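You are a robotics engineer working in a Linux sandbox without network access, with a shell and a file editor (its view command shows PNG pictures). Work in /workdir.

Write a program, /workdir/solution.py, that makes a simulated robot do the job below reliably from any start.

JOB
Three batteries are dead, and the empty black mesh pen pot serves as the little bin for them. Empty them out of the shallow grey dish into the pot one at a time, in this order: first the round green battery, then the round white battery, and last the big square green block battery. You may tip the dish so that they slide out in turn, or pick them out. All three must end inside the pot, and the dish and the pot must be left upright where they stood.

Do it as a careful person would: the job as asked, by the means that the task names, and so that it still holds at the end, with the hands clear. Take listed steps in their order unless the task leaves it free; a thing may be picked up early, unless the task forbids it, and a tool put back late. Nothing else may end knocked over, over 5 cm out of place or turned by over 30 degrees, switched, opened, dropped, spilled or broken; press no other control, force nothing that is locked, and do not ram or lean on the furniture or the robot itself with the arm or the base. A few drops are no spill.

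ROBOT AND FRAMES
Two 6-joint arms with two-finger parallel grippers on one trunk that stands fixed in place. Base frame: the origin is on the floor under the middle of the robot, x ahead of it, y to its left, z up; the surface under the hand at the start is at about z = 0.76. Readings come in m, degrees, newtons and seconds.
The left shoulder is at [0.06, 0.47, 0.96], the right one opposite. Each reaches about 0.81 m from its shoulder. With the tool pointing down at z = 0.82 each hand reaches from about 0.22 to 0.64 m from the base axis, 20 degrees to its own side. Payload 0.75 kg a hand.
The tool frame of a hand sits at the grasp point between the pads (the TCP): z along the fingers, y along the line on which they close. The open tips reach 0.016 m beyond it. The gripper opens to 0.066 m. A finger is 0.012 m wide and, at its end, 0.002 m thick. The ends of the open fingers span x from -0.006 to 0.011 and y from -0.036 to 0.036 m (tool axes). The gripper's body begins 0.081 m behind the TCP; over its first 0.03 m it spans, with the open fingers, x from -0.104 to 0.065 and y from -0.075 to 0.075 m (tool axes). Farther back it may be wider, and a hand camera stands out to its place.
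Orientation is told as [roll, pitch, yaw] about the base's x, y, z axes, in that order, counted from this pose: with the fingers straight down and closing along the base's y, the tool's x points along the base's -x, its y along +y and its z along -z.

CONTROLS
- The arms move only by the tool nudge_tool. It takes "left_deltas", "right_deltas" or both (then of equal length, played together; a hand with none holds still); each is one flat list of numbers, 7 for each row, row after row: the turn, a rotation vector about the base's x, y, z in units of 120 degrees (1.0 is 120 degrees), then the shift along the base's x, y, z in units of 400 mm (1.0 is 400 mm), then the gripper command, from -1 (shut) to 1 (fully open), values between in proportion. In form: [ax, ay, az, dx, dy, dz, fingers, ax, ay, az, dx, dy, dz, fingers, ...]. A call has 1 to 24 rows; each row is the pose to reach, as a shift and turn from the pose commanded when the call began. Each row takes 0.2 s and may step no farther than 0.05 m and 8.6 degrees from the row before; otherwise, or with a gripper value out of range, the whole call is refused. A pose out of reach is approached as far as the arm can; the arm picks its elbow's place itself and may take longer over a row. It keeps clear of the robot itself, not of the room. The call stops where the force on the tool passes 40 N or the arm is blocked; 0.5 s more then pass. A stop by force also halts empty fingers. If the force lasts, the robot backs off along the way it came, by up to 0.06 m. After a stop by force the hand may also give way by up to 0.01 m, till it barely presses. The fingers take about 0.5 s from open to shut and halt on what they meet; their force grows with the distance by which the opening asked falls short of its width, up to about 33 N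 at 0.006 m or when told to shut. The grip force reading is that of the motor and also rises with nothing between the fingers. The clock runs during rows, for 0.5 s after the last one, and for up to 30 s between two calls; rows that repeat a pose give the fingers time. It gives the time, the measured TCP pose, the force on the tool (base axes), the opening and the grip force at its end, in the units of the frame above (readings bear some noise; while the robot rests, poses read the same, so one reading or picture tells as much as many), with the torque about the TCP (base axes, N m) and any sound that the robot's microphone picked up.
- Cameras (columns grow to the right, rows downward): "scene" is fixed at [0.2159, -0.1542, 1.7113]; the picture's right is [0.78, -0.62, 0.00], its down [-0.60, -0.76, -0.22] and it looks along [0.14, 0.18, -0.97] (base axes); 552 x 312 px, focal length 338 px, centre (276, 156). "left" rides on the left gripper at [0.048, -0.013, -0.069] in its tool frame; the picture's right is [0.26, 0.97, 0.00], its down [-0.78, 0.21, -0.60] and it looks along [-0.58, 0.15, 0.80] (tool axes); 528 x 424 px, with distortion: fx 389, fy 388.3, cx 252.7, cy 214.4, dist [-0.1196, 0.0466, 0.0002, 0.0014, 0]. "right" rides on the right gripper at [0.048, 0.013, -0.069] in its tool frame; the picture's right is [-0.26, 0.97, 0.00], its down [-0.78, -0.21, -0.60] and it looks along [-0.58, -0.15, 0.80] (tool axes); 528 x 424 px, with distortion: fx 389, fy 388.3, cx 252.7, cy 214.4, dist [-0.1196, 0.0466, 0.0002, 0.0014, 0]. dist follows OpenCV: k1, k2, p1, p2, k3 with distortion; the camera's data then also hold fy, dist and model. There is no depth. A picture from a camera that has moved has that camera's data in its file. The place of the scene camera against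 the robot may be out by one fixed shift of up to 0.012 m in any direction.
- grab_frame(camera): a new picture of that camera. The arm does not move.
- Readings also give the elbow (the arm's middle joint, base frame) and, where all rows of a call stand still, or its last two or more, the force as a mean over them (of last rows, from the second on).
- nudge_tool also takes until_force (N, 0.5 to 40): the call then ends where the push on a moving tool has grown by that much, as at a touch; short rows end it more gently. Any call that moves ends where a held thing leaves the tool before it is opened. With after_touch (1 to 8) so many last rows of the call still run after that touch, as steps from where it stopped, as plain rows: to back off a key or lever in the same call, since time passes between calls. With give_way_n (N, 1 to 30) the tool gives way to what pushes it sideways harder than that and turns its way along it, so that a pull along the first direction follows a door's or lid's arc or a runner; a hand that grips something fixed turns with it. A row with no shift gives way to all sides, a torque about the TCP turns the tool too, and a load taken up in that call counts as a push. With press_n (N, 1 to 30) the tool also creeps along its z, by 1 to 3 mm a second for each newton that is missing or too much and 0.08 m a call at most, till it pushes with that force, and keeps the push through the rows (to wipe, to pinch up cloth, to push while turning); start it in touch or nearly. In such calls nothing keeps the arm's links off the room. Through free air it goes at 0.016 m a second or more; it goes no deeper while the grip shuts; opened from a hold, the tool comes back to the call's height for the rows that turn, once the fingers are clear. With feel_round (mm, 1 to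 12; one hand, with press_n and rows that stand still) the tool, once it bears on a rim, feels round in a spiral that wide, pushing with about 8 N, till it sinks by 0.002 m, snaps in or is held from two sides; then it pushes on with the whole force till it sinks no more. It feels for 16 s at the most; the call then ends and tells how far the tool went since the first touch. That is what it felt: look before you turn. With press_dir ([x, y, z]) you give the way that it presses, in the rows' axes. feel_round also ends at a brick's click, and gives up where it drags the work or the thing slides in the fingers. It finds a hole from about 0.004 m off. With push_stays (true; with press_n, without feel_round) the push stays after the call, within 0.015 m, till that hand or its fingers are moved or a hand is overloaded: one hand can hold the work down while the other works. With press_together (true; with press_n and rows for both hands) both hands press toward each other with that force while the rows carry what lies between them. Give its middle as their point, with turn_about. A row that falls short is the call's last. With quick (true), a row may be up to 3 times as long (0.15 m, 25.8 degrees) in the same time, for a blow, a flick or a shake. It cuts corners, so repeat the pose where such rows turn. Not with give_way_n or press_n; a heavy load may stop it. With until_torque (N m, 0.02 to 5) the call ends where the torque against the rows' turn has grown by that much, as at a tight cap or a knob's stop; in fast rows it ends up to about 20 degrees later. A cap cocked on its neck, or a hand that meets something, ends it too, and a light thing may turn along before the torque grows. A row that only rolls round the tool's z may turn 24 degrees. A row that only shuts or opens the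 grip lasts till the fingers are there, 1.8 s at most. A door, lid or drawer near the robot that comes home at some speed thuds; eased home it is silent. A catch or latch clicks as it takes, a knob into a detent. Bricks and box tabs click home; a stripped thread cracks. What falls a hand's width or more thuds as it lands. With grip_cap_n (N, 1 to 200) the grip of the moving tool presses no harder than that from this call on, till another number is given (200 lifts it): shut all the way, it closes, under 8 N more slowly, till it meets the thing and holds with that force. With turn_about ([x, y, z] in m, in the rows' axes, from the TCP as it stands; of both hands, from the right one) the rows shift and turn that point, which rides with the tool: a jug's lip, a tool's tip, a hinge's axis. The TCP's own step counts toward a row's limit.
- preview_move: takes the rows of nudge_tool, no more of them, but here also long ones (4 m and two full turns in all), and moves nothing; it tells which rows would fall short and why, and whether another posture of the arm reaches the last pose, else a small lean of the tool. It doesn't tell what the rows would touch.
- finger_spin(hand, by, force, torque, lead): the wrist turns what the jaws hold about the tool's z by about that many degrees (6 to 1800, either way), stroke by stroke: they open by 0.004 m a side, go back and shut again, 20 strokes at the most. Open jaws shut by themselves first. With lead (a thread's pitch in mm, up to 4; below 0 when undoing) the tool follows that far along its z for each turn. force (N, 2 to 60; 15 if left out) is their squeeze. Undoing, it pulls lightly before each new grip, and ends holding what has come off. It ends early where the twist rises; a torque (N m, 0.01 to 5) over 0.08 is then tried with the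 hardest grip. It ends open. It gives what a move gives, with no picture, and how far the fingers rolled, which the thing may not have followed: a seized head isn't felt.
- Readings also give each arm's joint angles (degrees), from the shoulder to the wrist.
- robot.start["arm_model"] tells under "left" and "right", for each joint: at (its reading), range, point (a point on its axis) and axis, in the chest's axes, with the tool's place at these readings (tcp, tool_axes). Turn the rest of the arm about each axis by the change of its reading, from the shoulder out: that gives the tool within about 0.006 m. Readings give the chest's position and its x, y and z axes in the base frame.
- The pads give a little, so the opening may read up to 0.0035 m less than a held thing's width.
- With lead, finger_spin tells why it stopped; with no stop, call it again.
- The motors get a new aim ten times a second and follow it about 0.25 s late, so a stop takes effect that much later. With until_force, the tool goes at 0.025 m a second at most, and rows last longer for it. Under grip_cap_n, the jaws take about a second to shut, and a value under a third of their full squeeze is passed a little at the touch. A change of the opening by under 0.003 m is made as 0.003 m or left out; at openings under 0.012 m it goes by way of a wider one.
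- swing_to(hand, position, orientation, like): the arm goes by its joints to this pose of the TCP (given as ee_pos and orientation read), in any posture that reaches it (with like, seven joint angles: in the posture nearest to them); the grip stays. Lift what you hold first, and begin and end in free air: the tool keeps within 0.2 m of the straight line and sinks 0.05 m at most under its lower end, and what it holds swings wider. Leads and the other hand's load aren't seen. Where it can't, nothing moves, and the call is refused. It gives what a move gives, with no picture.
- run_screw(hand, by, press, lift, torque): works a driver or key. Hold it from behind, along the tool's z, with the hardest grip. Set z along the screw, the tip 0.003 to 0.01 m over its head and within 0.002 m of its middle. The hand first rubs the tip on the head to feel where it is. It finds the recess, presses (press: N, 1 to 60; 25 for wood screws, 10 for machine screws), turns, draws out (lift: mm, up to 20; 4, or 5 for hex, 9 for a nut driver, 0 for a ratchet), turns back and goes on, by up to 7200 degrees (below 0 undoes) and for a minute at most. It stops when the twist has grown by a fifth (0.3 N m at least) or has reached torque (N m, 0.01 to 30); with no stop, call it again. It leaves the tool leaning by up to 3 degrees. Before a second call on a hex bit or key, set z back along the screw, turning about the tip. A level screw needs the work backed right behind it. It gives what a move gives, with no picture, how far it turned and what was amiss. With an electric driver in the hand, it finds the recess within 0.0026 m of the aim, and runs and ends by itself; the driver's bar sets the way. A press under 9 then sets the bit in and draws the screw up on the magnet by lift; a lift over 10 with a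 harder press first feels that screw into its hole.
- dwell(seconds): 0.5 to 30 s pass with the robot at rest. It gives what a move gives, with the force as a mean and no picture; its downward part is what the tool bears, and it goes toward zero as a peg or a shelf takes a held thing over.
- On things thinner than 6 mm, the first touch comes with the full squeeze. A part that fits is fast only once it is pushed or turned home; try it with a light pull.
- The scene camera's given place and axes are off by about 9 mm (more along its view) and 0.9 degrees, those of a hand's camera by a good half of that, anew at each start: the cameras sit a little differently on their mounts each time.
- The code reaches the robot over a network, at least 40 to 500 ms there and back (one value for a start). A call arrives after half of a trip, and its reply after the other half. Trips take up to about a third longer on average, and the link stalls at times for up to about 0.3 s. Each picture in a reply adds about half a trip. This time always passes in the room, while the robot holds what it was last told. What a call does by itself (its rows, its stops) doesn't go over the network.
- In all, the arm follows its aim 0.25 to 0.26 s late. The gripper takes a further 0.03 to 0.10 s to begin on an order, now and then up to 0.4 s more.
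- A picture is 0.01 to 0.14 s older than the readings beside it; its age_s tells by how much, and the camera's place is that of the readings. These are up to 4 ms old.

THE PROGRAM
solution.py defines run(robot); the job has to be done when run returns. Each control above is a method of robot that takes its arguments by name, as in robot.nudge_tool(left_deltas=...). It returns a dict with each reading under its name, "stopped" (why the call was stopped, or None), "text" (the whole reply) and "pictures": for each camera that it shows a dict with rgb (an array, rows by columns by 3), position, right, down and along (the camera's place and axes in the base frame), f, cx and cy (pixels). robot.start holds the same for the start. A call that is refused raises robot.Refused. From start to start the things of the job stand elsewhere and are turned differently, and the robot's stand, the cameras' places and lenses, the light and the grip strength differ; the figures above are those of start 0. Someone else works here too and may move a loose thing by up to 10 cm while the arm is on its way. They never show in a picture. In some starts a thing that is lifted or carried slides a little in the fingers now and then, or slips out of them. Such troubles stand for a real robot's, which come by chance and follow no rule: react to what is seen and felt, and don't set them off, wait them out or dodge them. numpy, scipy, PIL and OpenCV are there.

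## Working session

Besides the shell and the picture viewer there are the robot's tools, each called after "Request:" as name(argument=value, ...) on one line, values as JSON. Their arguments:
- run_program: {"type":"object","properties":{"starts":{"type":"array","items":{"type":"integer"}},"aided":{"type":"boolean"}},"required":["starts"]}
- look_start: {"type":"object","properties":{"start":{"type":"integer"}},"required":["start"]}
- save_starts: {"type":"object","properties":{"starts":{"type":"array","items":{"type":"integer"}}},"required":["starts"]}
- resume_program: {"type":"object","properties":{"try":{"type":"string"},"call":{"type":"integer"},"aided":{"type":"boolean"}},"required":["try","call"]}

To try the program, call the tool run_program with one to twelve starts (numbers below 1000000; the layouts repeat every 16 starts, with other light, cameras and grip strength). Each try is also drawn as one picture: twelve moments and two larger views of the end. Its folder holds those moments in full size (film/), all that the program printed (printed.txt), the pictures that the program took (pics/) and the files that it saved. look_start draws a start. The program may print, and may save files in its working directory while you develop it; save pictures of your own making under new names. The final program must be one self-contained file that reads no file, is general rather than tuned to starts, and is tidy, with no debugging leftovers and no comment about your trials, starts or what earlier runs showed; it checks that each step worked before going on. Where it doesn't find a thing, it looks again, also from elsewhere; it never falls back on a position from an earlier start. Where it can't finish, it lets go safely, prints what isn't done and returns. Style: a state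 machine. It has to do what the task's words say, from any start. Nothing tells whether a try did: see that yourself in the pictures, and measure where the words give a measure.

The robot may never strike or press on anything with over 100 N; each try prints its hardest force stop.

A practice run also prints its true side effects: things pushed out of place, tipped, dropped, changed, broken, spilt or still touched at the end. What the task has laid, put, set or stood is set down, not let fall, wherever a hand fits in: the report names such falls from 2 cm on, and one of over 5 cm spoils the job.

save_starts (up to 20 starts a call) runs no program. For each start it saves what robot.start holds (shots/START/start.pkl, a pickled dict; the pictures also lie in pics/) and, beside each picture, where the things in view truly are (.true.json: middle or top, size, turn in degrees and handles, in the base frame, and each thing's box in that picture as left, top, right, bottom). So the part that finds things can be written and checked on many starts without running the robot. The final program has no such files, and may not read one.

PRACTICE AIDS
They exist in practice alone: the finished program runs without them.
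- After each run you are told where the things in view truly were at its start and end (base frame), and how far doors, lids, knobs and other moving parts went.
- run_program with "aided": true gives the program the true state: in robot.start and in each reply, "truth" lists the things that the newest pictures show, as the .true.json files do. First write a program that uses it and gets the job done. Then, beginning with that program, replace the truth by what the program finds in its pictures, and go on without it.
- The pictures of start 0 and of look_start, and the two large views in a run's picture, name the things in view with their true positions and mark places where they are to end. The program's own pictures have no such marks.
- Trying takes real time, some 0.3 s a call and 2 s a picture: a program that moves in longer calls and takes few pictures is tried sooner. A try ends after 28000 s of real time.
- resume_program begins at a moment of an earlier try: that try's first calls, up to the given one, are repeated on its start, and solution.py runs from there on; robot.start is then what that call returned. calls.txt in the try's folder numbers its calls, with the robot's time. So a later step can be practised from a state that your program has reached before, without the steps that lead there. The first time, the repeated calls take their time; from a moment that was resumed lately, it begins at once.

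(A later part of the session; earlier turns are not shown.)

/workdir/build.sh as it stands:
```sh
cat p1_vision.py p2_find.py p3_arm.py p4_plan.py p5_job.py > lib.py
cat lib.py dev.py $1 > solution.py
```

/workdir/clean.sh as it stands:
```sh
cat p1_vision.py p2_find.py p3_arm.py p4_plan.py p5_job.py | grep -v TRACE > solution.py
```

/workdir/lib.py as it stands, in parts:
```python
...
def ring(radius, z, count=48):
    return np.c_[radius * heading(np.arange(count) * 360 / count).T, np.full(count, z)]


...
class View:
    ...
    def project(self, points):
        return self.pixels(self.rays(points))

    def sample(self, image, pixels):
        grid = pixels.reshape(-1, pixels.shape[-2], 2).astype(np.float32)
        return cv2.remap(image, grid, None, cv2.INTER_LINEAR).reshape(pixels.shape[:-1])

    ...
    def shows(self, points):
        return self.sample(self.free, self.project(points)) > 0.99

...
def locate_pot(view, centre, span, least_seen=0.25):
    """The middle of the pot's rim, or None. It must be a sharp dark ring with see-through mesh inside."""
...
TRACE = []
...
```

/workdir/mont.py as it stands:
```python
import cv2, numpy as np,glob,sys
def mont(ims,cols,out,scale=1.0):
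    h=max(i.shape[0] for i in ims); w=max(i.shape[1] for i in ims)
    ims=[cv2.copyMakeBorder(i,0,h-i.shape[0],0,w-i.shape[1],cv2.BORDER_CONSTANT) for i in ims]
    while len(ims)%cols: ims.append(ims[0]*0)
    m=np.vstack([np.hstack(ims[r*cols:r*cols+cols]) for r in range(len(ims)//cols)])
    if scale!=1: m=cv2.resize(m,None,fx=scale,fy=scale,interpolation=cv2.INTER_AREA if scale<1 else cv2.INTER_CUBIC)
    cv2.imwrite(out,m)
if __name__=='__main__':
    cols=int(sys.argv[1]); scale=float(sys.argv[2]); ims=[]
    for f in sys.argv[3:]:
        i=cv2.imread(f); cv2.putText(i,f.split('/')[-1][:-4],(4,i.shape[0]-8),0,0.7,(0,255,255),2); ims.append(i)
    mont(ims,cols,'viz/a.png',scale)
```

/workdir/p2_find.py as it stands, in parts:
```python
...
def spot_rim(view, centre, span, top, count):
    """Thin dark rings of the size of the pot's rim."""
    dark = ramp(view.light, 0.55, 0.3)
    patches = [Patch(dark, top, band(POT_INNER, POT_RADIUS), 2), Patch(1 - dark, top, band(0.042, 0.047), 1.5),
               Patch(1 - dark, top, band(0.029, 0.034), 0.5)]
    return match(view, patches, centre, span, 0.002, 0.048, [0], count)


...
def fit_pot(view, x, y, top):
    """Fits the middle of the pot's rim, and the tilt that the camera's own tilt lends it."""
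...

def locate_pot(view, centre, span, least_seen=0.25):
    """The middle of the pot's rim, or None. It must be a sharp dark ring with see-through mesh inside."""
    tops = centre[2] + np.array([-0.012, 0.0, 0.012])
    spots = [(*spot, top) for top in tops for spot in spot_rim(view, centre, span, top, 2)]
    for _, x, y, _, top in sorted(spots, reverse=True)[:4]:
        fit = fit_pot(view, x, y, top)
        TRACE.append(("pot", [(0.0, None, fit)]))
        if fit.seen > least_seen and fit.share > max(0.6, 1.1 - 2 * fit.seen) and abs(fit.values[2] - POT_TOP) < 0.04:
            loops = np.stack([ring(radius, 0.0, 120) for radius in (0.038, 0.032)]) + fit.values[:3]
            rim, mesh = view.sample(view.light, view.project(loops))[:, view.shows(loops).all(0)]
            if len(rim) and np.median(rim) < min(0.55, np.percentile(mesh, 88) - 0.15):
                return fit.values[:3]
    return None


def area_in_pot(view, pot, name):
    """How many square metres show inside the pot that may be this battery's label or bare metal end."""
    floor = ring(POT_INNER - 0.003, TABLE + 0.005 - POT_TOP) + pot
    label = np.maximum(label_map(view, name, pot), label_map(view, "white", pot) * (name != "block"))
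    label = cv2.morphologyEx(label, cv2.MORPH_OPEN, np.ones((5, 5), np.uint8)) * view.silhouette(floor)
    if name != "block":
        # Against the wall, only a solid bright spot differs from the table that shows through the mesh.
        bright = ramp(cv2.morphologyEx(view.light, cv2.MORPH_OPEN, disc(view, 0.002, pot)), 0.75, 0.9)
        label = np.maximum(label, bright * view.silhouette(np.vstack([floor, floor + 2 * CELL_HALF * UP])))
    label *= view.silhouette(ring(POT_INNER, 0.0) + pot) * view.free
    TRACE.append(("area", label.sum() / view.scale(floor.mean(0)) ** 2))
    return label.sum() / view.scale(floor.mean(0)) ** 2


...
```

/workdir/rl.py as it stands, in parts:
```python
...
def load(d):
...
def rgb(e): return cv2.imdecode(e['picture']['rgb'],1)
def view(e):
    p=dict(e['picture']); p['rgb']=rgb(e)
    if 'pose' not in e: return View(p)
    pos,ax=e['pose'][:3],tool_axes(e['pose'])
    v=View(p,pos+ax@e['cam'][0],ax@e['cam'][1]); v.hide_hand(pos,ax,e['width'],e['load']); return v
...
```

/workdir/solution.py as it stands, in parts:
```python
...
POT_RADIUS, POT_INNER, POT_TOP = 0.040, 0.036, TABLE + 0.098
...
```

```bash
cd /workdir && cat p3_arm.py p4_plan.py
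```

```text
class Interrupted(Exception):
    """A step did not go as planned."""


def tool_axes(pose):
    return turn([pose[4], -pose[3], 0]) @ turn([0, 0, pose[5]]) @ DOWNWARD


def raised(pose, height):
    return pose + [0, 0, height, 0, 0, 0]


def drawn_back(pose, distance):
    return pose - np.r_[distance * tool_axes(pose)[:, 2], 0, 0, 0]


def backed_off(pose, distance):
    """The pose moved upwards, but not along the line on which the fingers close."""
    closing = tool_axes(pose)[:, 1]
    way = UP - closing[2] * closing
    return pose + np.r_[distance * way / np.linalg.norm(way), 0, 0, 0]


class Arm:
    """One arm and its camera. A pose is x, y, z, the fingers' lean towards x and towards y, and the yaw."""

    def __init__(self, robot, side):
        self.robot, self.side, self.reading = robot, side, robot.start
        self.shoulder = np.add(robot.start["chest position"], robot.start["arm_model"][side]["point"][1])
        self.home = np.r_[self.shoulder + [0.18, -0.12 * self.shoulder[1], 0.12], 0, 0, 0]
        self.bias = np.zeros(6)  # the pose as read, less the pose as the camera sees it
        self.aim, self.opening = self.pose, FULL_OPENING
        self.play = PLAY / 2  # how far the aims of shoulder and elbow must sink before these joints follow
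        self.load = None  # corners of the held battery in the tool frame
        picture, axes = robot.start["pictures"][side], tool_axes(self.aim)
        self.mount = self.camera = ((picture["position"] - self.aim[:3]) @ axes, axes.T @ View(picture).axes)
        self.camera_quality = 0.0
        self.calibrate(picture)

    @property
    def width(self):
        return self.reading[self.side + "_width"]

    @property
    def bears_down(self):
        return self.reading[self.side + "_wrist_force"][2] > BEARING_FORCE

    @property
    def pose(self):
        axes = Rotation.from_euler("xyz", self.reading[self.side + "_orientation"], degrees=True).as_matrix()
        return self.pose_of(np.array(self.reading[self.side + "_ee_pos"]), axes @ DOWNWARD) - self.bias

    def azimuth(self, point):
        return np.degrees(np.arctan2(point[1] - self.shoulder[1], point[0] - self.shoulder[0]))

    def pose_of(self, position, axes):
        """The pose with these tool axes, its yaw counted the way the wrist can roll."""
        fingers = axes[:, 2]
        lean = fingers[:2] * np.degrees(np.arccos(np.clip(-fingers[2], -1, 1))) / max(np.hypot(*fingers[:2]), 1e-9)
        closing = turn([-lean[1], lean[0], 0]) @ axes[:, 1]
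        azimuth = self.azimuth(position - WRIST * fingers)
        return np.r_[position, lean, azimuth + wrapped(np.degrees(np.arctan2(-closing[0], closing[1])) - azimuth)]

    def wrist(self, pose):
        return drawn_back(pose, WRIST)[:3] - self.shoulder

    def stretch(self, pose):
        return np.linalg.norm(self.wrist(pose))

    def joints(self, pose):
        """By how many degrees the shoulder and the elbow are raised at this pose."""
        stretch, links = self.stretch(pose), np.array([UPPER_ARM, FOREARM])
        bends = np.arccos(np.minimum((stretch ** 2 + links ** 2 - links[::-1] ** 2) / (2 * stretch * links), 1))
        return np.degrees([np.arcsin(self.wrist(pose)[2] / stretch) + bends[0], -bends.sum()])

    def within_reach(self, pose):
        wrist = self.wrist(pose)
        most = np.sqrt(max(FULL_REACH ** 2 - wrist[2] ** 2, 0.0))
        return pose - np.r_[wrist[:2] * max(1 - most / np.hypot(*wrist[:2]), 0.0), 0, 0, 0, 0]

    def leaning_out(self, point, lean, flipped):
        """A pose at the point with the fingers leaning away from the shoulder; flipped, the camera is on top."""
        azimuth = self.azimuth(point)
        roll = np.copysign(FLIP, self.aim[5] - self.azimuth(self.aim))
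        return np.r_[point, lean * heading(azimuth), azimuth + roll if flipped else 0.0]

    def facing(self, point, sight):
        """The pose, leaning no more than reach demands, that has the point where the sight wants it."""
        mirror = [1, -np.sign(self.mount[0][1]), 1]
        for lean in range(sight.least_lean, sight.most_lean + 1):
            pose = self.leaning_out(point, lean, sight.flipped)
            pose[:3] -= tool_axes(pose) @ np.multiply(sight.point, mirror)
            if self.stretch(pose) < EASY_REACH:
                break
        return raised(pose, max(LOWEST_LOOK - pose[2], 0.0))

    def move(self, poses, opening=None, step=0.035, rest=1):
        """Goes through the poses in straight lines. Raises Interrupted if stopped or if the load is gone."""
        self.opening = self.opening if opening is None else opening
        path = [self.aim]
        for pose in poses:
            goal = self.within_reach(pose + self.bias)
            gap = goal - path[-1]
            count = int(max(np.linalg.norm(gap[:3]) / step, np.linalg.norm(gap[3:]) / 8)) + 1
            path.extend(np.linspace(path[-1], goal, count + 1)[1:])
        path = [self.within_reach(pose) for pose in path[1:] + path[-1:] * rest]
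        for rise in np.diff([self.joints(pose) for pose in [self.aim] + path], axis=0):
            self.play = np.clip(self.play + rise, 0, PLAY)
        for first in range(0, len(path), 24):
            rows = []
            for pose in path[first:first + 24]:
                spin = Rotation.from_matrix(tool_axes(pose) @ tool_axes(self.aim).T).as_rotvec(degrees=True)
                rows += [*spin / 120, *(pose - self.aim)[:3] / 0.4, 2 * self.opening / FULL_OPENING - 1]
            self.reading = self.robot.nudge_tool(**{self.side + "_deltas": [float(value) for value in rows]})
            cut_short = self.reading["stopped"] or "out of reach" in self.reading["text"]
            self.aim = self.pose + self.bias if cut_short else pose
            if self.load is not None and self.width < CELL_RADIUS:
                self.load = None
                raise Interrupted("the battery slipped out of the fingers")
            if self.reading["stopped"]:
                raise Interrupted(self.reading["stopped"])
            if cut_short:
                return

    def poised(self, share):
        """The present aim, swung within the play of shoulder and elbow: at 0 they are about to sink, at 1 to rise."""
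        axis = np.r_[heading(self.azimuth(drawn_back(self.aim, WRIST)) - 90), 0]
        elbow = self.shoulder + UPPER_ARM * turn((self.joints(self.aim)[0] - 90) * axis) @ UP
        position, axes = self.aim[:3], tool_axes(self.aim)
        for pivot, angle in zip((elbow, self.shoulder), (share * PLAY - self.play)[::-1]):
            position, axes = turn(angle * axis) @ (position - pivot) + pivot, turn(angle * axis) @ axes
        return self.pose_of(position, axes) - self.bias

    def descend(self, pose):
        """Comes down to the pose itself, allowing for the hand's present lag and for the play in the joints."""
        start = self.poised(self.joints(pose + self.bias) > self.joints(self.pose + self.bias))
        self.move([start, start + pose - self.pose], step=0.015)

    def way_up(self):
        """Poses that draw the fingers out from between things and up into free air."""
        if self.pose[2] > LOWEST_LOOK - 0.015:
            return []
        out = backed_off(self.poised(1), 0.05)
        return [self.poised(1), out, raised(out, max(CLEAR_HEIGHT - out[2], 0.0))]

    def travel(self, pose, opening=None):
        """Goes to the pose by way of free air; the fingers change their opening only up there."""
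        way = self.way_up()
        if way and opening is not None:
            self.move(way, rest=0)
            way = []
        far = apart(pose, self.aim) > 0.06
        self.move(way + [raised(pose, max(CLEAR_HEIGHT - pose[2], 0.0))] * int(far) + [pose], opening)

    def calibrate(self, picture):
        if self.camera_quality < 0.8 and self.width > FULL_OPENING - 0.002:
            position, axes, fit = calibrate_camera(picture, *self.mount, self.width)
            if fit.seen * fit.share > max(self.camera_quality, 0.4):
                self.camera, self.camera_quality = (position, axes), fit.seen * fit.share

    def look(self):
        picture = self.robot.grab_frame(camera=self.side)["pictures"][self.side]
        self.calibrate(picture)
        position, axes = self.pose[:3], tool_axes(self.pose)
        view = View(picture, position + axes @ self.camera[0], axes @ self.camera[1])
        view.hide_hand(position, axes, self.width, self.load)
        return view

    def level(self, view, tilt, height):
        """Corrects the view and the arm's readings for a table that was seen tilted and too high."""
        pose = self.pose
        view.level(pose[:3], tilt, height)
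        self.bias = self.bias + pose - self.pose_of(pose[:3] - height * UP, turn([*tilt, 0]).T @ tool_axes(pose))


Grasp = namedtuple("Grasp", "cost position axes width opening depth")
BULK = np.vstack([corners(np.array([0.0845, 0.075, 0.0])) + [-0.0195, 0.0, -0.081],
                  corners(np.array([0.015, 0.028, 0.0])) + [0.048, 0.0, -0.056]])


def hand_clearance(points, opening):
    """How far points in the tool frame are from the fingers (with the gap between them), camera and body."""
    x, y, back = points[..., 0], abs(points[..., 1]), TIP[2] - points[..., 2]
    flare = np.maximum(back, 0)
    fingers = [0.96 * np.maximum(x - 0.0081 - 0.218 * flare, -0.0017 - 0.326 * flare - x),
               0.93 * (y - opening / 2 - 0.0021 - 0.389 * flare), -back]
    camera = [abs(x - 0.045) - 0.023, y - 0.03, 0.068 - back]
    body = [abs(x + 0.0195) - 0.09, y - 0.08, 0.09 - back]
    gaps = np.array([fingers, camera, body])
    return np.min(np.linalg.norm(np.maximum(gaps, 0), axis=1) + np.minimum(gaps.max(1), 0), axis=0)


def along_edges(loop, spacing=0.004):
    return np.vstack([np.linspace(a, b, int(np.linalg.norm(b - a) / spacing) + 1, endpoint=False)
                      for a, b in zip(loop, np.roll(loop, -1, 0))])


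def obstacles(dish, pot, batteries, clutter):
    """Balls (x, y, z, radius) that cover what the hand must not touch."""
    wall = np.c_[corners((DISH_INNER + DISH_OUTER) / 2)[[0, 1, 3, 2]], np.full(4, DISH_TOP - 0.001)]
    parts = [(placed(along_edges(wall), *dish[:2], 0.0, dish[2]), 0.0013), (clutter, 0.0005)]
    parts += [(ring(POT_RADIUS, z, 32) + [*pot[:2], 0], 0.008) for z in np.linspace(TABLE + 0.015, POT_TOP, 5)]
    for battery in batteries:
        if not battery.rolls:
            top = corners(battery.half)[[1, 3, 7, 5]]
            parts += [(placed(along_edges(top) * [1, 1, level], *battery.place), 0.0005) for level in (0.0, 1.0)]
        else:
            parts.append((placed(np.outer(np.linspace(-0.02, 0.02, 9), [1, 0, 0]), *battery.place), CELL_RADIUS))
    return np.vstack([np.c_[points, np.full(len(points), radius)] for points, radius in parts])


def grasp_pose(arm, grasp, battery):
    return arm.pose_of(placed(grasp.position, *battery.place), turn([0, 0, battery.place[3]]) @ grasp.axes)


def best_grasp(arm, battery, balls, failed):
    """The grasp, in the battery's own frame, with the least risk of touching anything or of a poor hold."""
    balls = balls[np.linalg.norm(balls[:, :3] - battery.place[:3], axis=1) < 0.2]
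    own_axes = turn([0, 0, battery.place[3]])
    points, shoulder = ((part - battery.place[:3]) @ own_axes for part in (balls[:, :3], arm.shoulder))
    stances = []
    for yaw, pitch, roll in product((0, 90, 180, 270), range(-49, 50, 7), range(-20, 21, 5)):
        ends = yaw % 180 == 90 and battery.half[0] > 0.02
        askew = roll != 0 and (ends or not battery.rolls)
        swing = abs(wrapped(yaw + battery.place[3] - arm.aim[5]))
        cost = 0.1 * (pitch / 35) ** 2 + 0.1 * (roll / 20) ** 2 + 0.05 * swing / 180
        cost += 0.3 * ends + 0.6 * (abs(pitch) > 35) + askew * (0.6 + abs(roll) / 20)
        stances.append((cost, yaw, pitch, roll, askew))
    best = None
    for base, yaw, pitch, roll, askew in sorted(stances):
        if best and base > best.cost:
            break
        length, width = battery.half[[1, 0]] if yaw % 180 else battery.half[:2]
        across = abs(heading(roll)) @ [width, battery.half[2]] if askew else width
        rolled = turn([0, 0, yaw]) @ turn([roll, 0, 0])
        axes = rolled @ turn([0, pitch, 0]) @ DOWNWARD
        pose = arm.pose_of(battery.place[:3] - axes @ TIP, own_axes @ axes)
        if (max(arm.stretch(pose) - 0.03, arm.stretch(drawn_back(pose, 0.07))) > LONG_REACH
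                or abs(pose[5] - arm.azimuth(pose)) > 150
                or (BULK @ tool_axes(pose)[2]).min() + pose[2] < TABLE + 0.025):
            continue
        sight = -axes[2] @ arm.camera[1][:, 2]
        base += 0.2 * ramp(arm.stretch(pose), 0.53, LONG_REACH) + 0.15 * ramp(sight, 0.6, 0.3)
        base += 0.15 * sum(abs(axes - old.axes).max() < 0.2 for old in failed)
        for slack, side, slide in product((0.0025, 0.004, 0.007, 0.011), (0, -0.7, 0.7, -1.5, 1.5),
                                          (0, -0.25, 0.25, -0.5, 0.5, -0.7, 0.7)):
            opening = min(2 * (across + slack), FULL_OPENING)
            tips = np.vstack([finger_section(finger, opening, 0.0) for finger in (-1, 1)]) - TIP
            middle = rolled @ [slide * length, side * min(slack, 0.004), 0]
            room = (middle + tips @ axes.T)[:, 2].min() + battery.half[2] - (0.0026 if battery.rolls else 0.004)
            sink = min(room / rolled[2, 2], 0.025 - battery.half[2])
            bite = sink + 0.005 * abs(np.sin(np.radians(pitch))) if battery.rolls else 0.01
            cost = (base + 0.2 * slide ** 2 + (abs(slide) > 0.5) + np.exp(0.3 - bite / 0.001)
                    + 0.6 * np.exp(max(abs(side) * min(slack, 0.004) + across - opening / 2, -0.02) / 0.0018))
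            if best and cost > best.cost:
                continue
            position = middle - sink * rolled[:, 2] - axes @ TIP
            clearance = np.min(hand_clearance((points - position) @ axes, opening) - balls[:, 3], initial=0.1)
            stretch = np.linalg.norm(shoulder - position + WRIST * axes[:, 2])
            cost += np.exp(-clearance / 0.002) + np.expm1(max(stretch - LONG_REACH, 0) / 0.0055)
            if not best or cost < best.cost:
                best = Grasp(cost, position, axes, 2 * width, opening, battery.half[2] + sink)
    return best if best and best.cost < 20 else None


def release_pose(arm, pot, opening):
    """The lowest pose with the held battery in the pot's mouth and the opened fingers clear of the rim, or None."""
    rim = ring(POT_RADIUS - 0.002, 0.0, 72) + pot
    for lean in range(25, 58, 2):
        upright = arm.leaning_out(pot, lean, True)
        axes = tool_axes(upright)
        load, reach = arm.load @ axes.T, EASY_REACH + 0.004 * max(lean - 50, 0)
        for height, short in product(np.arange(-0.03, 0.026, 0.002), (0.0, 0.004)):
            shift = np.r_[-short * heading(arm.azimuth(pot)), height] - load.mean(0)
            pose = upright + np.r_[shift, 0, 0, 0]
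            if (arm.stretch(raised(pose, 0.035)) < reach
                    and hand_clearance((rim - pose[:3]) @ axes, opening).min() > 0.011):
                return pose
    return None
```

```bash
cd /workdir && cat p5_job.py; cat t_mask.py; cat rl.py; ls
```

```text
class State(Enum):
    PREPARE = auto()
    FIND_POT = auto()
    FIND_DISH = auto()
    FIND_BATTERY = auto()
    PLAN_GRASP = auto()
    APPROACH = auto()
    GRASP = auto()
    CARRY = auto()
    RELEASE = auto()
    CHECK = auto()
    TICK_OFF = auto()
    HAND_OVER = auto()
    RECOVER = auto()
    GIVE_UP = auto()
    FINISH = auto()
    END = auto()


def table_places(near):
    """Places that cover the table within reach, the nearest first, and then the places between them."""
    grids = product((0.32, 0.44, 0.56), np.linspace(-0.36, 0.36, 7)), product((0.38, 0.5), np.linspace(-0.3, 0.3, 6))
    return [place for grid in grids for place in sorted(grid, key=lambda place: apart(place, near))]


class Job:
    """The state machine. Each state is the method of its name and returns the state that follows."""

    def __init__(self, robot):
        self.robot = robot
        self.arms = [Arm(robot, side) for side in ("left", "right")]
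        self.todo = list(NAMES)
        self.dish = self.pot = None
        self.pot_view = None  # the last look into the pot before the present battery was taken
        self.seen = {}  # the batteries that the last look at the table showed
        self.glimpse = None  # where that look showed the present battery, if it takes a second look to be sure
        self.clutter = None  # points on other things near the present battery
        self.places = []  # where the present battery is still to be looked for
        self.battery = self.plan = self.taken_at = None
        self.failed_plans = []
        self.short_arm = None  # an arm that turned out not to reach the pot
        self.left_over_pot = False  # whether the present battery left the fingers over the pot's mouth
        self.setbacks, self.trouble = 0, None

    def run(self):
        state = State.PREPARE
        while state is not State.END:
            try:
                state = getattr(self, state.name.lower())()
            except (Interrupted, self.robot.Refused) as error:
                self.trouble = str(error)
                state = State.RECOVER

    def scene(self):
        return View(self.robot.grab_frame(camera="scene")["pictures"]["scene"])

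    def take_arm(self, arm):
        """Parks the working arm if another is to take over. Tells if it did."""
        if arm is self.arm or self.arm.load is not None:
            return False
        self.arm.travel(self.arm.home, FULL_OPENING)
        self.arm = arm
        return True

    def take_arm_for(self, place, reach):
        """Changes to the other arm if the place is out of reach and that one is nearer."""
        self.take_arm(min(self.arms, key=lambda arm: max(apart(arm.shoulder, place), reach) - 0.02 * (arm is self.arm)))

    def look_at(self, point, sight):
        self.arm.bias = np.zeros(6)
        self.arm.travel(self.arm.facing(np.array(point), sight), FULL_OPENING if self.arm.load is None else None)
        return self.arm.look()

    def see_pot(self, place, sight):
        """Looks for the pot near the place and notes where it is. Gives the view if it showed."""
        point = np.r_[place[:2], POT_TOP]
        view = self.look_at(point, sight)
        pot = locate_pot(view, point, 0.14)
        self.pot = self.pot if pot is None else pot
        return None if pot is None else view

    def pot_places(self):
        if self.pot is not None:
            yield self.pot
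        yield from (spot[1:3] for spot in spot_pot(self.scene(), MIDDLE, 0.25, 3) if spot[0] > 0.5)
        yield from table_places(MIDDLE if self.pot is None else self.pot)

    def survey(self, place):
        """Looks at a place on the table and notes the things that show there. Tells if the dish is one of them."""
        view = self.look_at([*place[:2], DISH_FLOOR], SURVEY)
        dish = locate_dish(view, place, 0.12, self.arm.pose[:3])
        if dish is not None:
            self.arm.level(view, dish[3:5], dish[5])
            self.dish = dish[:3]
        pot = locate_pot(view, self.pot, 0.12)
        if pot is not None and apart(pot, self.pot) > 0.02:
            self.pot = pot
        view.hide(np.vstack([ring(POT_RADIUS, z) for z in (TABLE, POT_TOP)]) + [*self.pot[:2], 0])
        floor, doubt = (TABLE, 0.008) if dish is None else (DISH_FLOOR, 0.0015)
        found = [locate_battery(view, name, place, 0.12, floor, doubt) for name in self.todo]
        present, found = found[0], list(filter(None, found))
        self.seen = {battery.name: battery for battery in found if battery.plain or battery.name != "white"}
        unsure = present and (not present.plain or apart(present.place, place) > 0.07)
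        self.glimpse = present.place if unsure else None
        view.hide(placed(dish_hull(), *self.dish[:2], 0.0, self.dish[2]))
        for battery in found:
            view.hide(placed(battery.hull, *battery.place))
        self.clutter = clutter_near(view, present.place if present else place)
        return dish is not None

    def track(self, span):
        """Looks at the present battery again and notes where it is now. Tells if it showed."""
        name, half, place, _ = self.battery
        found = locate_battery(self.arm.look(), name, place, span, place[2] - half[2], 0.004, self.battery)
        self.battery = found or self.battery
        return found is not None

    def grasp_with(self, arm):
        battery = self.seen[self.todo[0]]
        others = [other for other in self.seen.values() if other is not battery]
        return best_grasp(arm, battery, obstacles(self.dish, self.pot, others, self.clutter), self.failed_plans)

    def effort(self, arm):
        """The cost of fetching the present battery with this arm."""
        plan = self.grasp_with(arm)
        misses_pot = arm is self.short_arm or apart(arm.shoulder, self.pot) > POT_REACH
        return plan.cost + (arm is not self.arm) + 3 * misses_pot if plan else np.inf

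    def set_down(self, shift):
        """Lays the held battery down as it was taken, shifted by this much."""
        arm = self.arm
        arm.bias = np.zeros(6)
        pose = self.taken_at + np.r_[shift, 0, 0, 0]
        arm.travel(raised(pose, 0.09))
        arm.move([raised(pose, 0.03)], step=0.02)
        try:
            for height in (0.012, 0.0):
                arm.descend(raised(pose, height))
        finally:
            arm.load = None
            arm.move([arm.poised(0.5)], self.plan.opening, rest=3)

    def prepare(self):
        for arm in self.arms:
            arm.travel(arm.home, FULL_OPENING)
        self.dish = np.array(spot_dish(self.scene(), MIDDLE, 0.3)[1:])
        return State.FIND_POT

    def find_pot(self):
        holding = self.arm.load is not None
        for place in self.pot_places():
            self.take_arm_for(place, POT_REACH)
            view = self.see_pot(place, POT_PAST_LOAD if holding else POT_FROM_ABOVE)
            if view and holding:
                return State.CARRY
            if view:
                self.pot_view = view, self.pot
                return State.FIND_DISH
        self.trouble = "the pot was not found"
        return State.GIVE_UP

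    def find_dish(self):
        near = np.mean([self.dish[:2]] + [self.seen[name].place[:2] for name in self.todo if name in self.seen], axis=0)
        for place in [near if apart(near, self.dish) < 0.04 else self.dish] + table_places(self.dish):
            self.take_arm_for(place, PICK_REACH)
            if self.survey(place):
                self.places.append(self.dish[:2])
                self.places += table_places(self.places[0])
                return State.FIND_BATTERY
        self.trouble = "the dish was not found"
        return State.GIVE_UP

    def find_battery(self):
        name = self.todo[0]
        if self.glimpse is not None:
            self.survey(self.glimpse)
        if name in self.seen:
            self.places, self.left_over_pot = [], False
            return State.PLAN_GRASP
        if self.places:
            self.take_arm_for(self.places[0], PICK_REACH)
            self.survey(self.places.pop(0))
            return State.FIND_BATTERY
        if self.left_over_pot:
            print(f"The {NAMES[name]} does not show in the pot, but was let go over it and is not on the table.")
            return State.TICK_OFF
        self.trouble = f"the {NAMES[name]} was not found"
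        return State.GIVE_UP

    def plan_grasp(self):
        name = self.todo[0]
        if self.take_arm(min(self.arms, key=self.effort)):
            self.see_pot(self.pot, POT_FROM_ABOVE)
            self.survey(self.seen[name].place)
        self.battery = self.seen.get(name)
        self.plan = self.battery and self.grasp_with(self.arm)
        if not self.plan:
            raise Interrupted(f"the fingers cannot get at the {NAMES[name]}")
        return State.APPROACH

    def approach(self):
        arm, plan = self.arm, self.plan
        pose = grasp_pose(arm, plan, self.battery)
        arm.travel(drawn_back(pose, plan.depth + 0.11), plan.opening)
        for aside in (0.0, 0.018):
            arm.move([drawn_back(pose, plan.depth + 0.06) + np.r_[aside * tool_axes(pose)[:, 0], 0, 0, 0]], step=0.02)
            if in_sight := self.track(0.025):
                break
        for above, back in ((plan.depth + 0.012, 0.014), (plan.depth + 0.004, 0.0), (0.0, 0.0)):
            if not in_sight:
                raise Interrupted(f"the {NAMES[self.battery.name]} does not show where it was")
            pose = grasp_pose(arm, plan, self.battery)
            arm.descend(drawn_back(backed_off(pose, above), back))
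            in_sight = above and self.track(0.007)
        for _ in range(3):
            if arm.pose[2] > pose[2] + 0.001 and not arm.bears_down:
                arm.descend(np.r_[arm.pose[:2], pose[2], arm.pose[3:]])
        if arm.pose[2] > pose[2] + 0.006:
            raise Interrupted("the fingers did not get down beside the battery")
        return State.GRASP

    def grasp(self):
        arm, battery = self.arm, self.battery
        load = (placed(battery.hull, *battery.place) - arm.pose[:3]) @ tool_axes(arm.pose)
        arm.move([arm.poised(0.8 if arm.bears_down else 0.55)], 0.0, rest=3)
        # The pads give a little, and the block's terminals add to its length.
        if not self.plan.width - 0.0036 < arm.width < 1.1 * self.plan.width - 0.002:
            arm.move([arm.poised(0.8)], self.plan.opening, rest=2)
            raise Interrupted("the fingers did not close on the battery alone")
        arm.load, self.taken_at = load - [0, load[:, 1].mean(), 0], arm.pose + arm.bias
        return State.FIND_POT

    def carry(self):
        arm = self.arm
        for height in (0.035, 0.0):
            pose = release_pose(arm, self.pot, arm.width + RELEASE_GAP)
            if pose is None:
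                return State.HAND_OVER
            if height:
                arm.move([raised(pose, height)], step=0.02)
            else:
                arm.descend(pose)
            view = arm.look()
            pot = locate_pot(view, self.pot, 0.018, 0.1)
            if pot is not None:
                self.pot = pot
            elif view.shows(ring(POT_RADIUS, 0.0) + self.pot).mean() > 0.2:
                raise Interrupted("the pot does not show where it was")
        middle = arm.pose[:3] + tool_axes(arm.pose) @ arm.load.mean(0)
        if apart(middle, self.pot) > 0.013 or middle[2] > self.pot[2] + 0.04:
            raise Interrupted("the battery did not get into the pot's mouth")
        return State.RELEASE

    def release(self):
        arm = self.arm
        arm.load, self.left_over_pot = None, True
        arm.move([arm.poised(0.5)], arm.width + RELEASE_GAP, rest=3)
        return State.CHECK

    def check(self):
        name = self.todo[0]
        before = area_in_pot(*self.pot_view, name)
        self.take_arm_for(self.pot, POT_REACH)
        for shift in ((0, 0), (-0.04, 0.04), (0.04, 0.04)):
            view = self.see_pot(self.pot[:2] + shift, POT_FROM_ABOVE)
            if view and area_in_pot(view, self.pot, name) - before > LEAST_AREA:
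                print(f"The {NAMES[name]} is in the pot.")
                self.pot_view = view, self.pot
                return State.TICK_OFF
        self.places = table_places(self.pot)[:4]
        self.setbacks, self.trouble = self.setbacks + 1, f"the {NAMES[name]} does not get into the pot"
        return State.GIVE_UP if self.setbacks > MOST_SETBACKS else State.FIND_DISH

    def tick_off(self):
        del self.todo[0]
        self.setbacks, self.failed_plans, self.battery, self.plan, self.left_over_pot = 0, [], None, None, False
        return State.FIND_DISH if self.todo else State.FINISH

    def hand_over(self):
        """Lays the battery on a bare patch of the table, from where the other arm can take it to the pot."""
        arm = self.short_arm = self.arm
        view = self.look_at([*BETWEEN_ARMS, TABLE], SURVEY)
        for place in bare_places(view, BETWEEN_ARMS, 0.1, 0.035):
            pose = np.r_[place, self.taken_at[2:]]
            farthest = max(apart(each.shoulder, place) for each in self.arms)
            if arm.stretch(pose) < LONG_REACH and farthest < PICK_REACH - 0.03:
                self.set_down(np.r_[place - self.taken_at[:2], 0.0])
                raise Interrupted("the pot is out of this arm's reach")
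        self.trouble = "the pot is out of reach"
        return State.GIVE_UP

    def recover(self):
        print(f"Setback: {self.trouble}.")
        arm = self.arm
        self.setbacks += 1
        if self.setbacks > MOST_SETBACKS:
            return State.GIVE_UP
        if self.pot_view is None:
            return State.PREPARE
        if arm.load is not None:
            return State.FIND_POT
        self.failed_plans += [self.plan] if self.plan else []
        self.places, self.plan = [arm.pose[:2]] + ([self.battery.place[:2]] if self.battery else []), None
        if apart(arm.pose, self.pot) < 0.1 and arm.pose[2] > POT_TOP - 0.03:
            self.left_over_pot = self.left_over_pot or apart(arm.pose, self.pot) < POT_INNER
            return State.CHECK
        return State.FIND_DISH

    def give_up(self):
        print(f"Not done, because {self.trouble}: " + ", ".join(NAMES[name] for name in self.todo) + ".")
        try:
            if self.arm.load is not None:
                self.set_down(np.zeros(3))
        except (Interrupted, self.robot.Refused) as error:
            print(f"The battery could not be put back: {error}.")
        return State.FINISH

    def finish(self):
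        try:
            self.arm.travel(self.arm.home)
        except (Interrupted, self.robot.Refused) as error:
            print(f"The arm could not be parked: {error}.")
        return State.END


def run(robot):
    Job(robot).run()
from rl import *
from mont import mont
items=[]; diffs=[]
for d in sorted(x[:-8] for x in glob.glob('runs/01[4-6]*/log.pkl')+glob.glob('runs/02*/log.pkl')):
    L,D=load(d); prev=None
    for k,e in L:
        if k=='picture' and 'pose' in e and (e['load'] is not None):
            v=view(e); st=e['state']['name'].upper()
            if st=='CARRY' and prev is not None:
                p=locate_pot(v,prev,.018,.1); f=TRACE[-1][1][0][2]
                diffs.append((d[5:],e['call'],p is not None,f.seen,f.share,*(abs(p-prev) if p is not None else [np.nan]*3)))
                prev=p if p is not None else prev
            if st=='FIND_POT': prev=e['state']['pot']
            pos,ax=e['pose'][:3],tool_axes(e['pose']); f=v.free.copy()
            for s in(-1,1): v.hide(finger_root(s,e['width'])@ax.T+pos)
            items.append(((f-v.free).sum(),d,e,f))
A=np.array([x[2:] for x in diffs],float); print(len(A),'found',A[:,0].sum(),'seen',np.percentile(A[:,1],[0,5,50]).round(2).tolist(),'share',np.percentile(A[:,2],[0,5,50]).round(2).tolist(),'diff mm',np.nanpercentile(A[:,3:],[50,95,100],axis=0)*1e3)
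print([x[:5] for x in diffs if not x[2]])
items.sort(key=lambda x:-x[0]); ims=[]; used=set()
for a,d,e,f in items:
    if d in used: continue
    used.add(d); im=rgb(e)[...,::-1].copy(); c,_=cv2.findContours((f==0).astype(np.uint8),cv2.RETR_LIST,cv2.CHAIN_APPROX_NONE); cv2.drawContours(im,c,-1,(0,0,255),2); cv2.putText(im,d[-3:]+' %d'%a,(4,410),0,.9,(0,255,255),2); ims.append(im)
mont(ims[:8],4,'viz/b.png',0.6)
from lib import *
import pickle,glob,sys
np.set_printoptions(precision=1,suppress=True,linewidth=200)
KEY={'green rechargeable battery':'green','white rechargeable battery':'white','block battery':'block','battery dish':'dish','pen pot':'pot'}
def load(d):
    D=pickle.load(open(d+'/log.pkl','rb')); L=D['log']; T={KEY.get(t['name'],t['name']):t for t in D['truth'] or []}
    pics=[e for k,e in L if k=='picture']
    for e,n in zip(pics,pics[1:]+[None]):
        e['fits']=D['trace'][e['trace']:n['trace'] if n else None]
        e['visible']=[KEY.get(t['name'],t['name']) for t in e['truth'] or []]
        T={**T,**{KEY.get(t['name'],t['name']):t for t in e['truth'] or []}}; e['T']=T
    st=None
    for k,e in reversed(L):
        if k=='state': st=e
        else: e['state']=st
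    return L,D
def rgb(e): return cv2.imdecode(e['picture']['rgb'],1)
def view(e):
    p=dict(e['picture']); p['rgb']=rgb(e)
    if 'pose' not in e: return View(p)
    pos,ax=e['pose'][:3],tool_axes(e['pose'])
    v=View(p,pos+ax@e['cam'][0],ax@e['cam'][1]); v.hide_hand(pos,ax,e['width'],e['load']); return v
def fitstr(fits):
    out=[]
    for n,t in fits:
        if np.isscalar(t): out.append('area %.0f'%(t*1e6))
        elif not t: out.append(n+' -')
        else:
            s,h,f=max(t,key=lambda x:x[0]+x[2][3]); out.append('%s %.2f/%.2f/%.2f'%(n,s,f[2],f[3]))
    return ' '.join(out)
ana.py
bak
bak2
bak3
build.sh
chk1.py
chk2.py
clean.sh
data.py
dev.py
fitfinger.py
fitfinger2.py
head.py
inpot.pkl
lib.py
mont.py
p1_vision.py
p2_find.py
p3_arm.py
p4_plan.py
p5_job.py
pics
play.pkl
probe1.py
probe3.py
probe4.py
probe5.py
rl.py
runs
shots
show.py
solution.py
start0
t_303.py
t_bat.py
t_bat2.py
t_blk.py
t_cal.py
t_cap.py
t_cell.py
t_chr.py
t_clut.py
t_col.py
t_crop.py
t_desc.py
t_dims.py
t_dish.py
t_dish2.py
t_force.py
t_grips.py
t_h.py
t_inpot.py
t_inpot2.py
t_mask.py
t_moved.py
t_near.py
t_one.py
t_plan.py
t_play.py
t_play2.py
t_play3.py
t_pot.py
t_potall.py
t_potmove.py
t_sight.py
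t_stand.py
t_stats.py
t_surv.py
t_survpot.py
t_touch.py
t_track.py
t_white.py
t_z.py
viz
x_desc.py
x_drop.py
x_drop2.py
x_far.py
x_touch.py
```

```bash
cd /workdir && cat > t_327.py <<'E'
from rl import *
from mont import mont
# brightness of rim and mesh for every close look with a load
rows=[];ims=[]
for d in sorted(x[:-8] for x in glob.glob('runs/01[4-6]*/log.pkl')+glob.glob('runs/02*/log.pkl')):
    L,D=load(d); prev=None
    for k,e in L:
        if k=='picture' and 'pose' in e and (e['load'] is not None):
            st=e['state']['name'].upper()
            if st=='FIND_POT': prev=e['state']['pot']
            if prev is None or st not in('CARRY','FIND_POT'): continue
            v=view(e); n=len(TRACE)
            p=locate_pot(v,prev,.018,.1); f=TRACE[-1][1][0][2]
            if st=='CARRY' and p is not None: prev=p
            loops=np.stack([ring(r,0.,120) for r in(.038,.032,.044)])+f.values[:3]
            ok=v.shows(loops[:2]).all(0)
            rim,mesh,out=v.sample(v.light,v.project(loops))[:,ok]
            if len(rim): rows.append((np.percentile(mesh,88)-np.median(rim),np.median(rim),np.percentile(mesh,88),len(rim),f.seen,f.share,d[5:],e['call'],st,p is not None))
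            if p is None:
                im=rgb(e)[...,::-1].copy()
                for l,c in zip(loops[:2],((0,0,255),(0,255,0))):
                    for q in v.project(l)[ok]: cv2.circle(im,tuple(np.round(q).astype(int).tolist()),1,c,-1)
                ims.append(im)
rows.sort()
for r in rows[:14]: print(['%.2f'%x if isinstance(x,(float,np.floating)) else x for x in r])
print(len(rows), np.percentile([r[1] for r in rows],[0,50,95,100]).tolist())
if ims: mont(ims[:4],2,'viz/b.png',1)
E
python3 t_327.py
```

```text
['0.11', '0.29', '0.40', 25, '0.26', '1.00', '021_start327', 86, 'CARRY', False]
['0.35', '0.26', '0.61', 28, '0.35', '1.00', '021_start311', 65, 'CARRY', True]
['0.38', '0.32', '0.69', 66, '0.51', '1.00', '014_start147', 44, 'FIND_POT', True]
['0.39', '0.30', '0.69', 29, '0.69', '1.00', '015_start175', 117, 'CARRY', True]
['0.40', '0.30', '0.71', 52, '0.66', '0.77', '016_start169', 117, 'CARRY', True]
['0.40', '0.25', '0.65', 26, '0.35', '1.00', '021_start327', 92, 'CARRY', True]
['0.42', '0.36', '0.78', 47, '0.42', '1.00', '016_start173', 87, 'CARRY', True]
['0.43', '0.34', '0.77', 76, '0.66', '1.00', '015_start165', 68, 'CARRY', True]
['0.43', '0.35', '0.77', 65, '0.68', '1.00', '014_start147', 46, 'CARRY', True]
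['0.44', '0.32', '0.76', 41, '0.41', '0.97', '016_start174', 107, 'CARRY', True]
['0.44', '0.29', '0.73', 25, '0.27', '1.00', '021_start327', 90, 'CARRY', True]
['0.44', '0.30', '0.75', 51, '0.50', '1.00', '020_start303', 63, 'CARRY', True]
['0.45', '0.32', '0.77', 59, '0.56', '1.00', '014_start153', 139, 'CARRY', True]
['0.45', '0.30', '0.75', 43, '0.39', '1.00', '016_start174', 34, 'CARRY', True]
255 [0.22469525039196014, 0.31684648990631104, 0.38621069192886354, 0.4577784538269043]
```

View /workdir/viz/b.png

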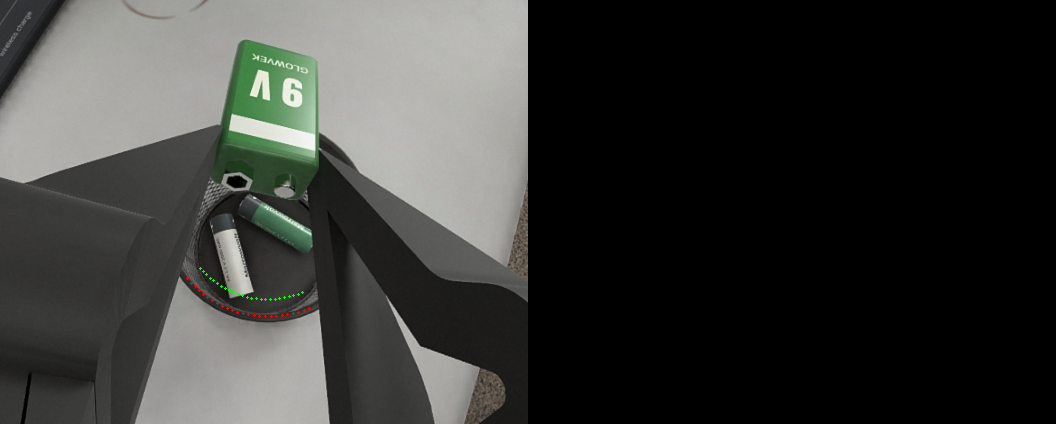

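```bash
cd /workdir && python3 - <<'E'
s=open('p2_find.py').read()
old=s[s.index('def locate_pot('):s.index('def area_in_pot')]
new='''def locate_pot(view, centre, span, again=False):
    """The middle of the pot's rim, or None. It must be a sharp dark ring with see-through mesh inside.

    With `again`, the pot was found a moment ago and the hand hides most of it, so a short stretch of rim will do.
    """
    tops = centre[2] + np.array([-0.012, 0.0, 0.012])
    spots = [(*spot, top) for top in tops for spot in spot_rim(view, centre, span, top, 2)]
    least_seen = 0.1 if again else 0.25
    for _, x, y, _, top in sorted(spots, reverse=True)[:4]:
        fit = fit_pot(view, x, y, top)
        TRACE.append(("pot", [(0.0, None, fit)]))
        if fit.seen > least_seen and fit.share > max(0.6, 1.1 - 2 * fit.seen) and abs(fit.values[2] - POT_TOP) < 0.04:
            loops = np.stack([ring(radius, 0.0, 120) for radius in (0.038, 0.032)]) + fit.values[:3]
            rim, mesh = view.sample(view.light, view.project(loops))[:, view.shows(loops).all(0)]
            if len(rim) and np.median(rim) < 0.55 and (again or np.percentile(mesh, 88) > np.median(rim) + 0.15):
                return fit.values[:3]
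    return None


'''
open('p2_find.py','w').write(s.replace(old,new))
s=open('p5_job.py').read()
s=s.replace('locate_pot(view, self.pot, 0.018, 0.1)','locate_pot(view, self.pot, 0.018, again=True)')
open('p5_job.py','w').write(s)
for f in('t_mask.py','t_327.py'):
    s=open(f).read().replace('.018,.1)','.018,True)'); open(f,'w').write(s)
E
sh build.sh && python3 t_mask.py && sh clean.sh && awk 'length>120' solution.py | wc -l && python3 -c "import solution" && grep -c TRACE solution.py; cp solution.py bak3/solution_v3.py
```

```text
166 found 166.0 seen [0.25, 0.31, 0.56] share [0.77, 0.95, 1.0] diff mm [[ 1.2  0.8  1. ]
 [ 4.5  6.5  4.5]
 [ 7.4  8.7 14.3]]
[]
0
0
```

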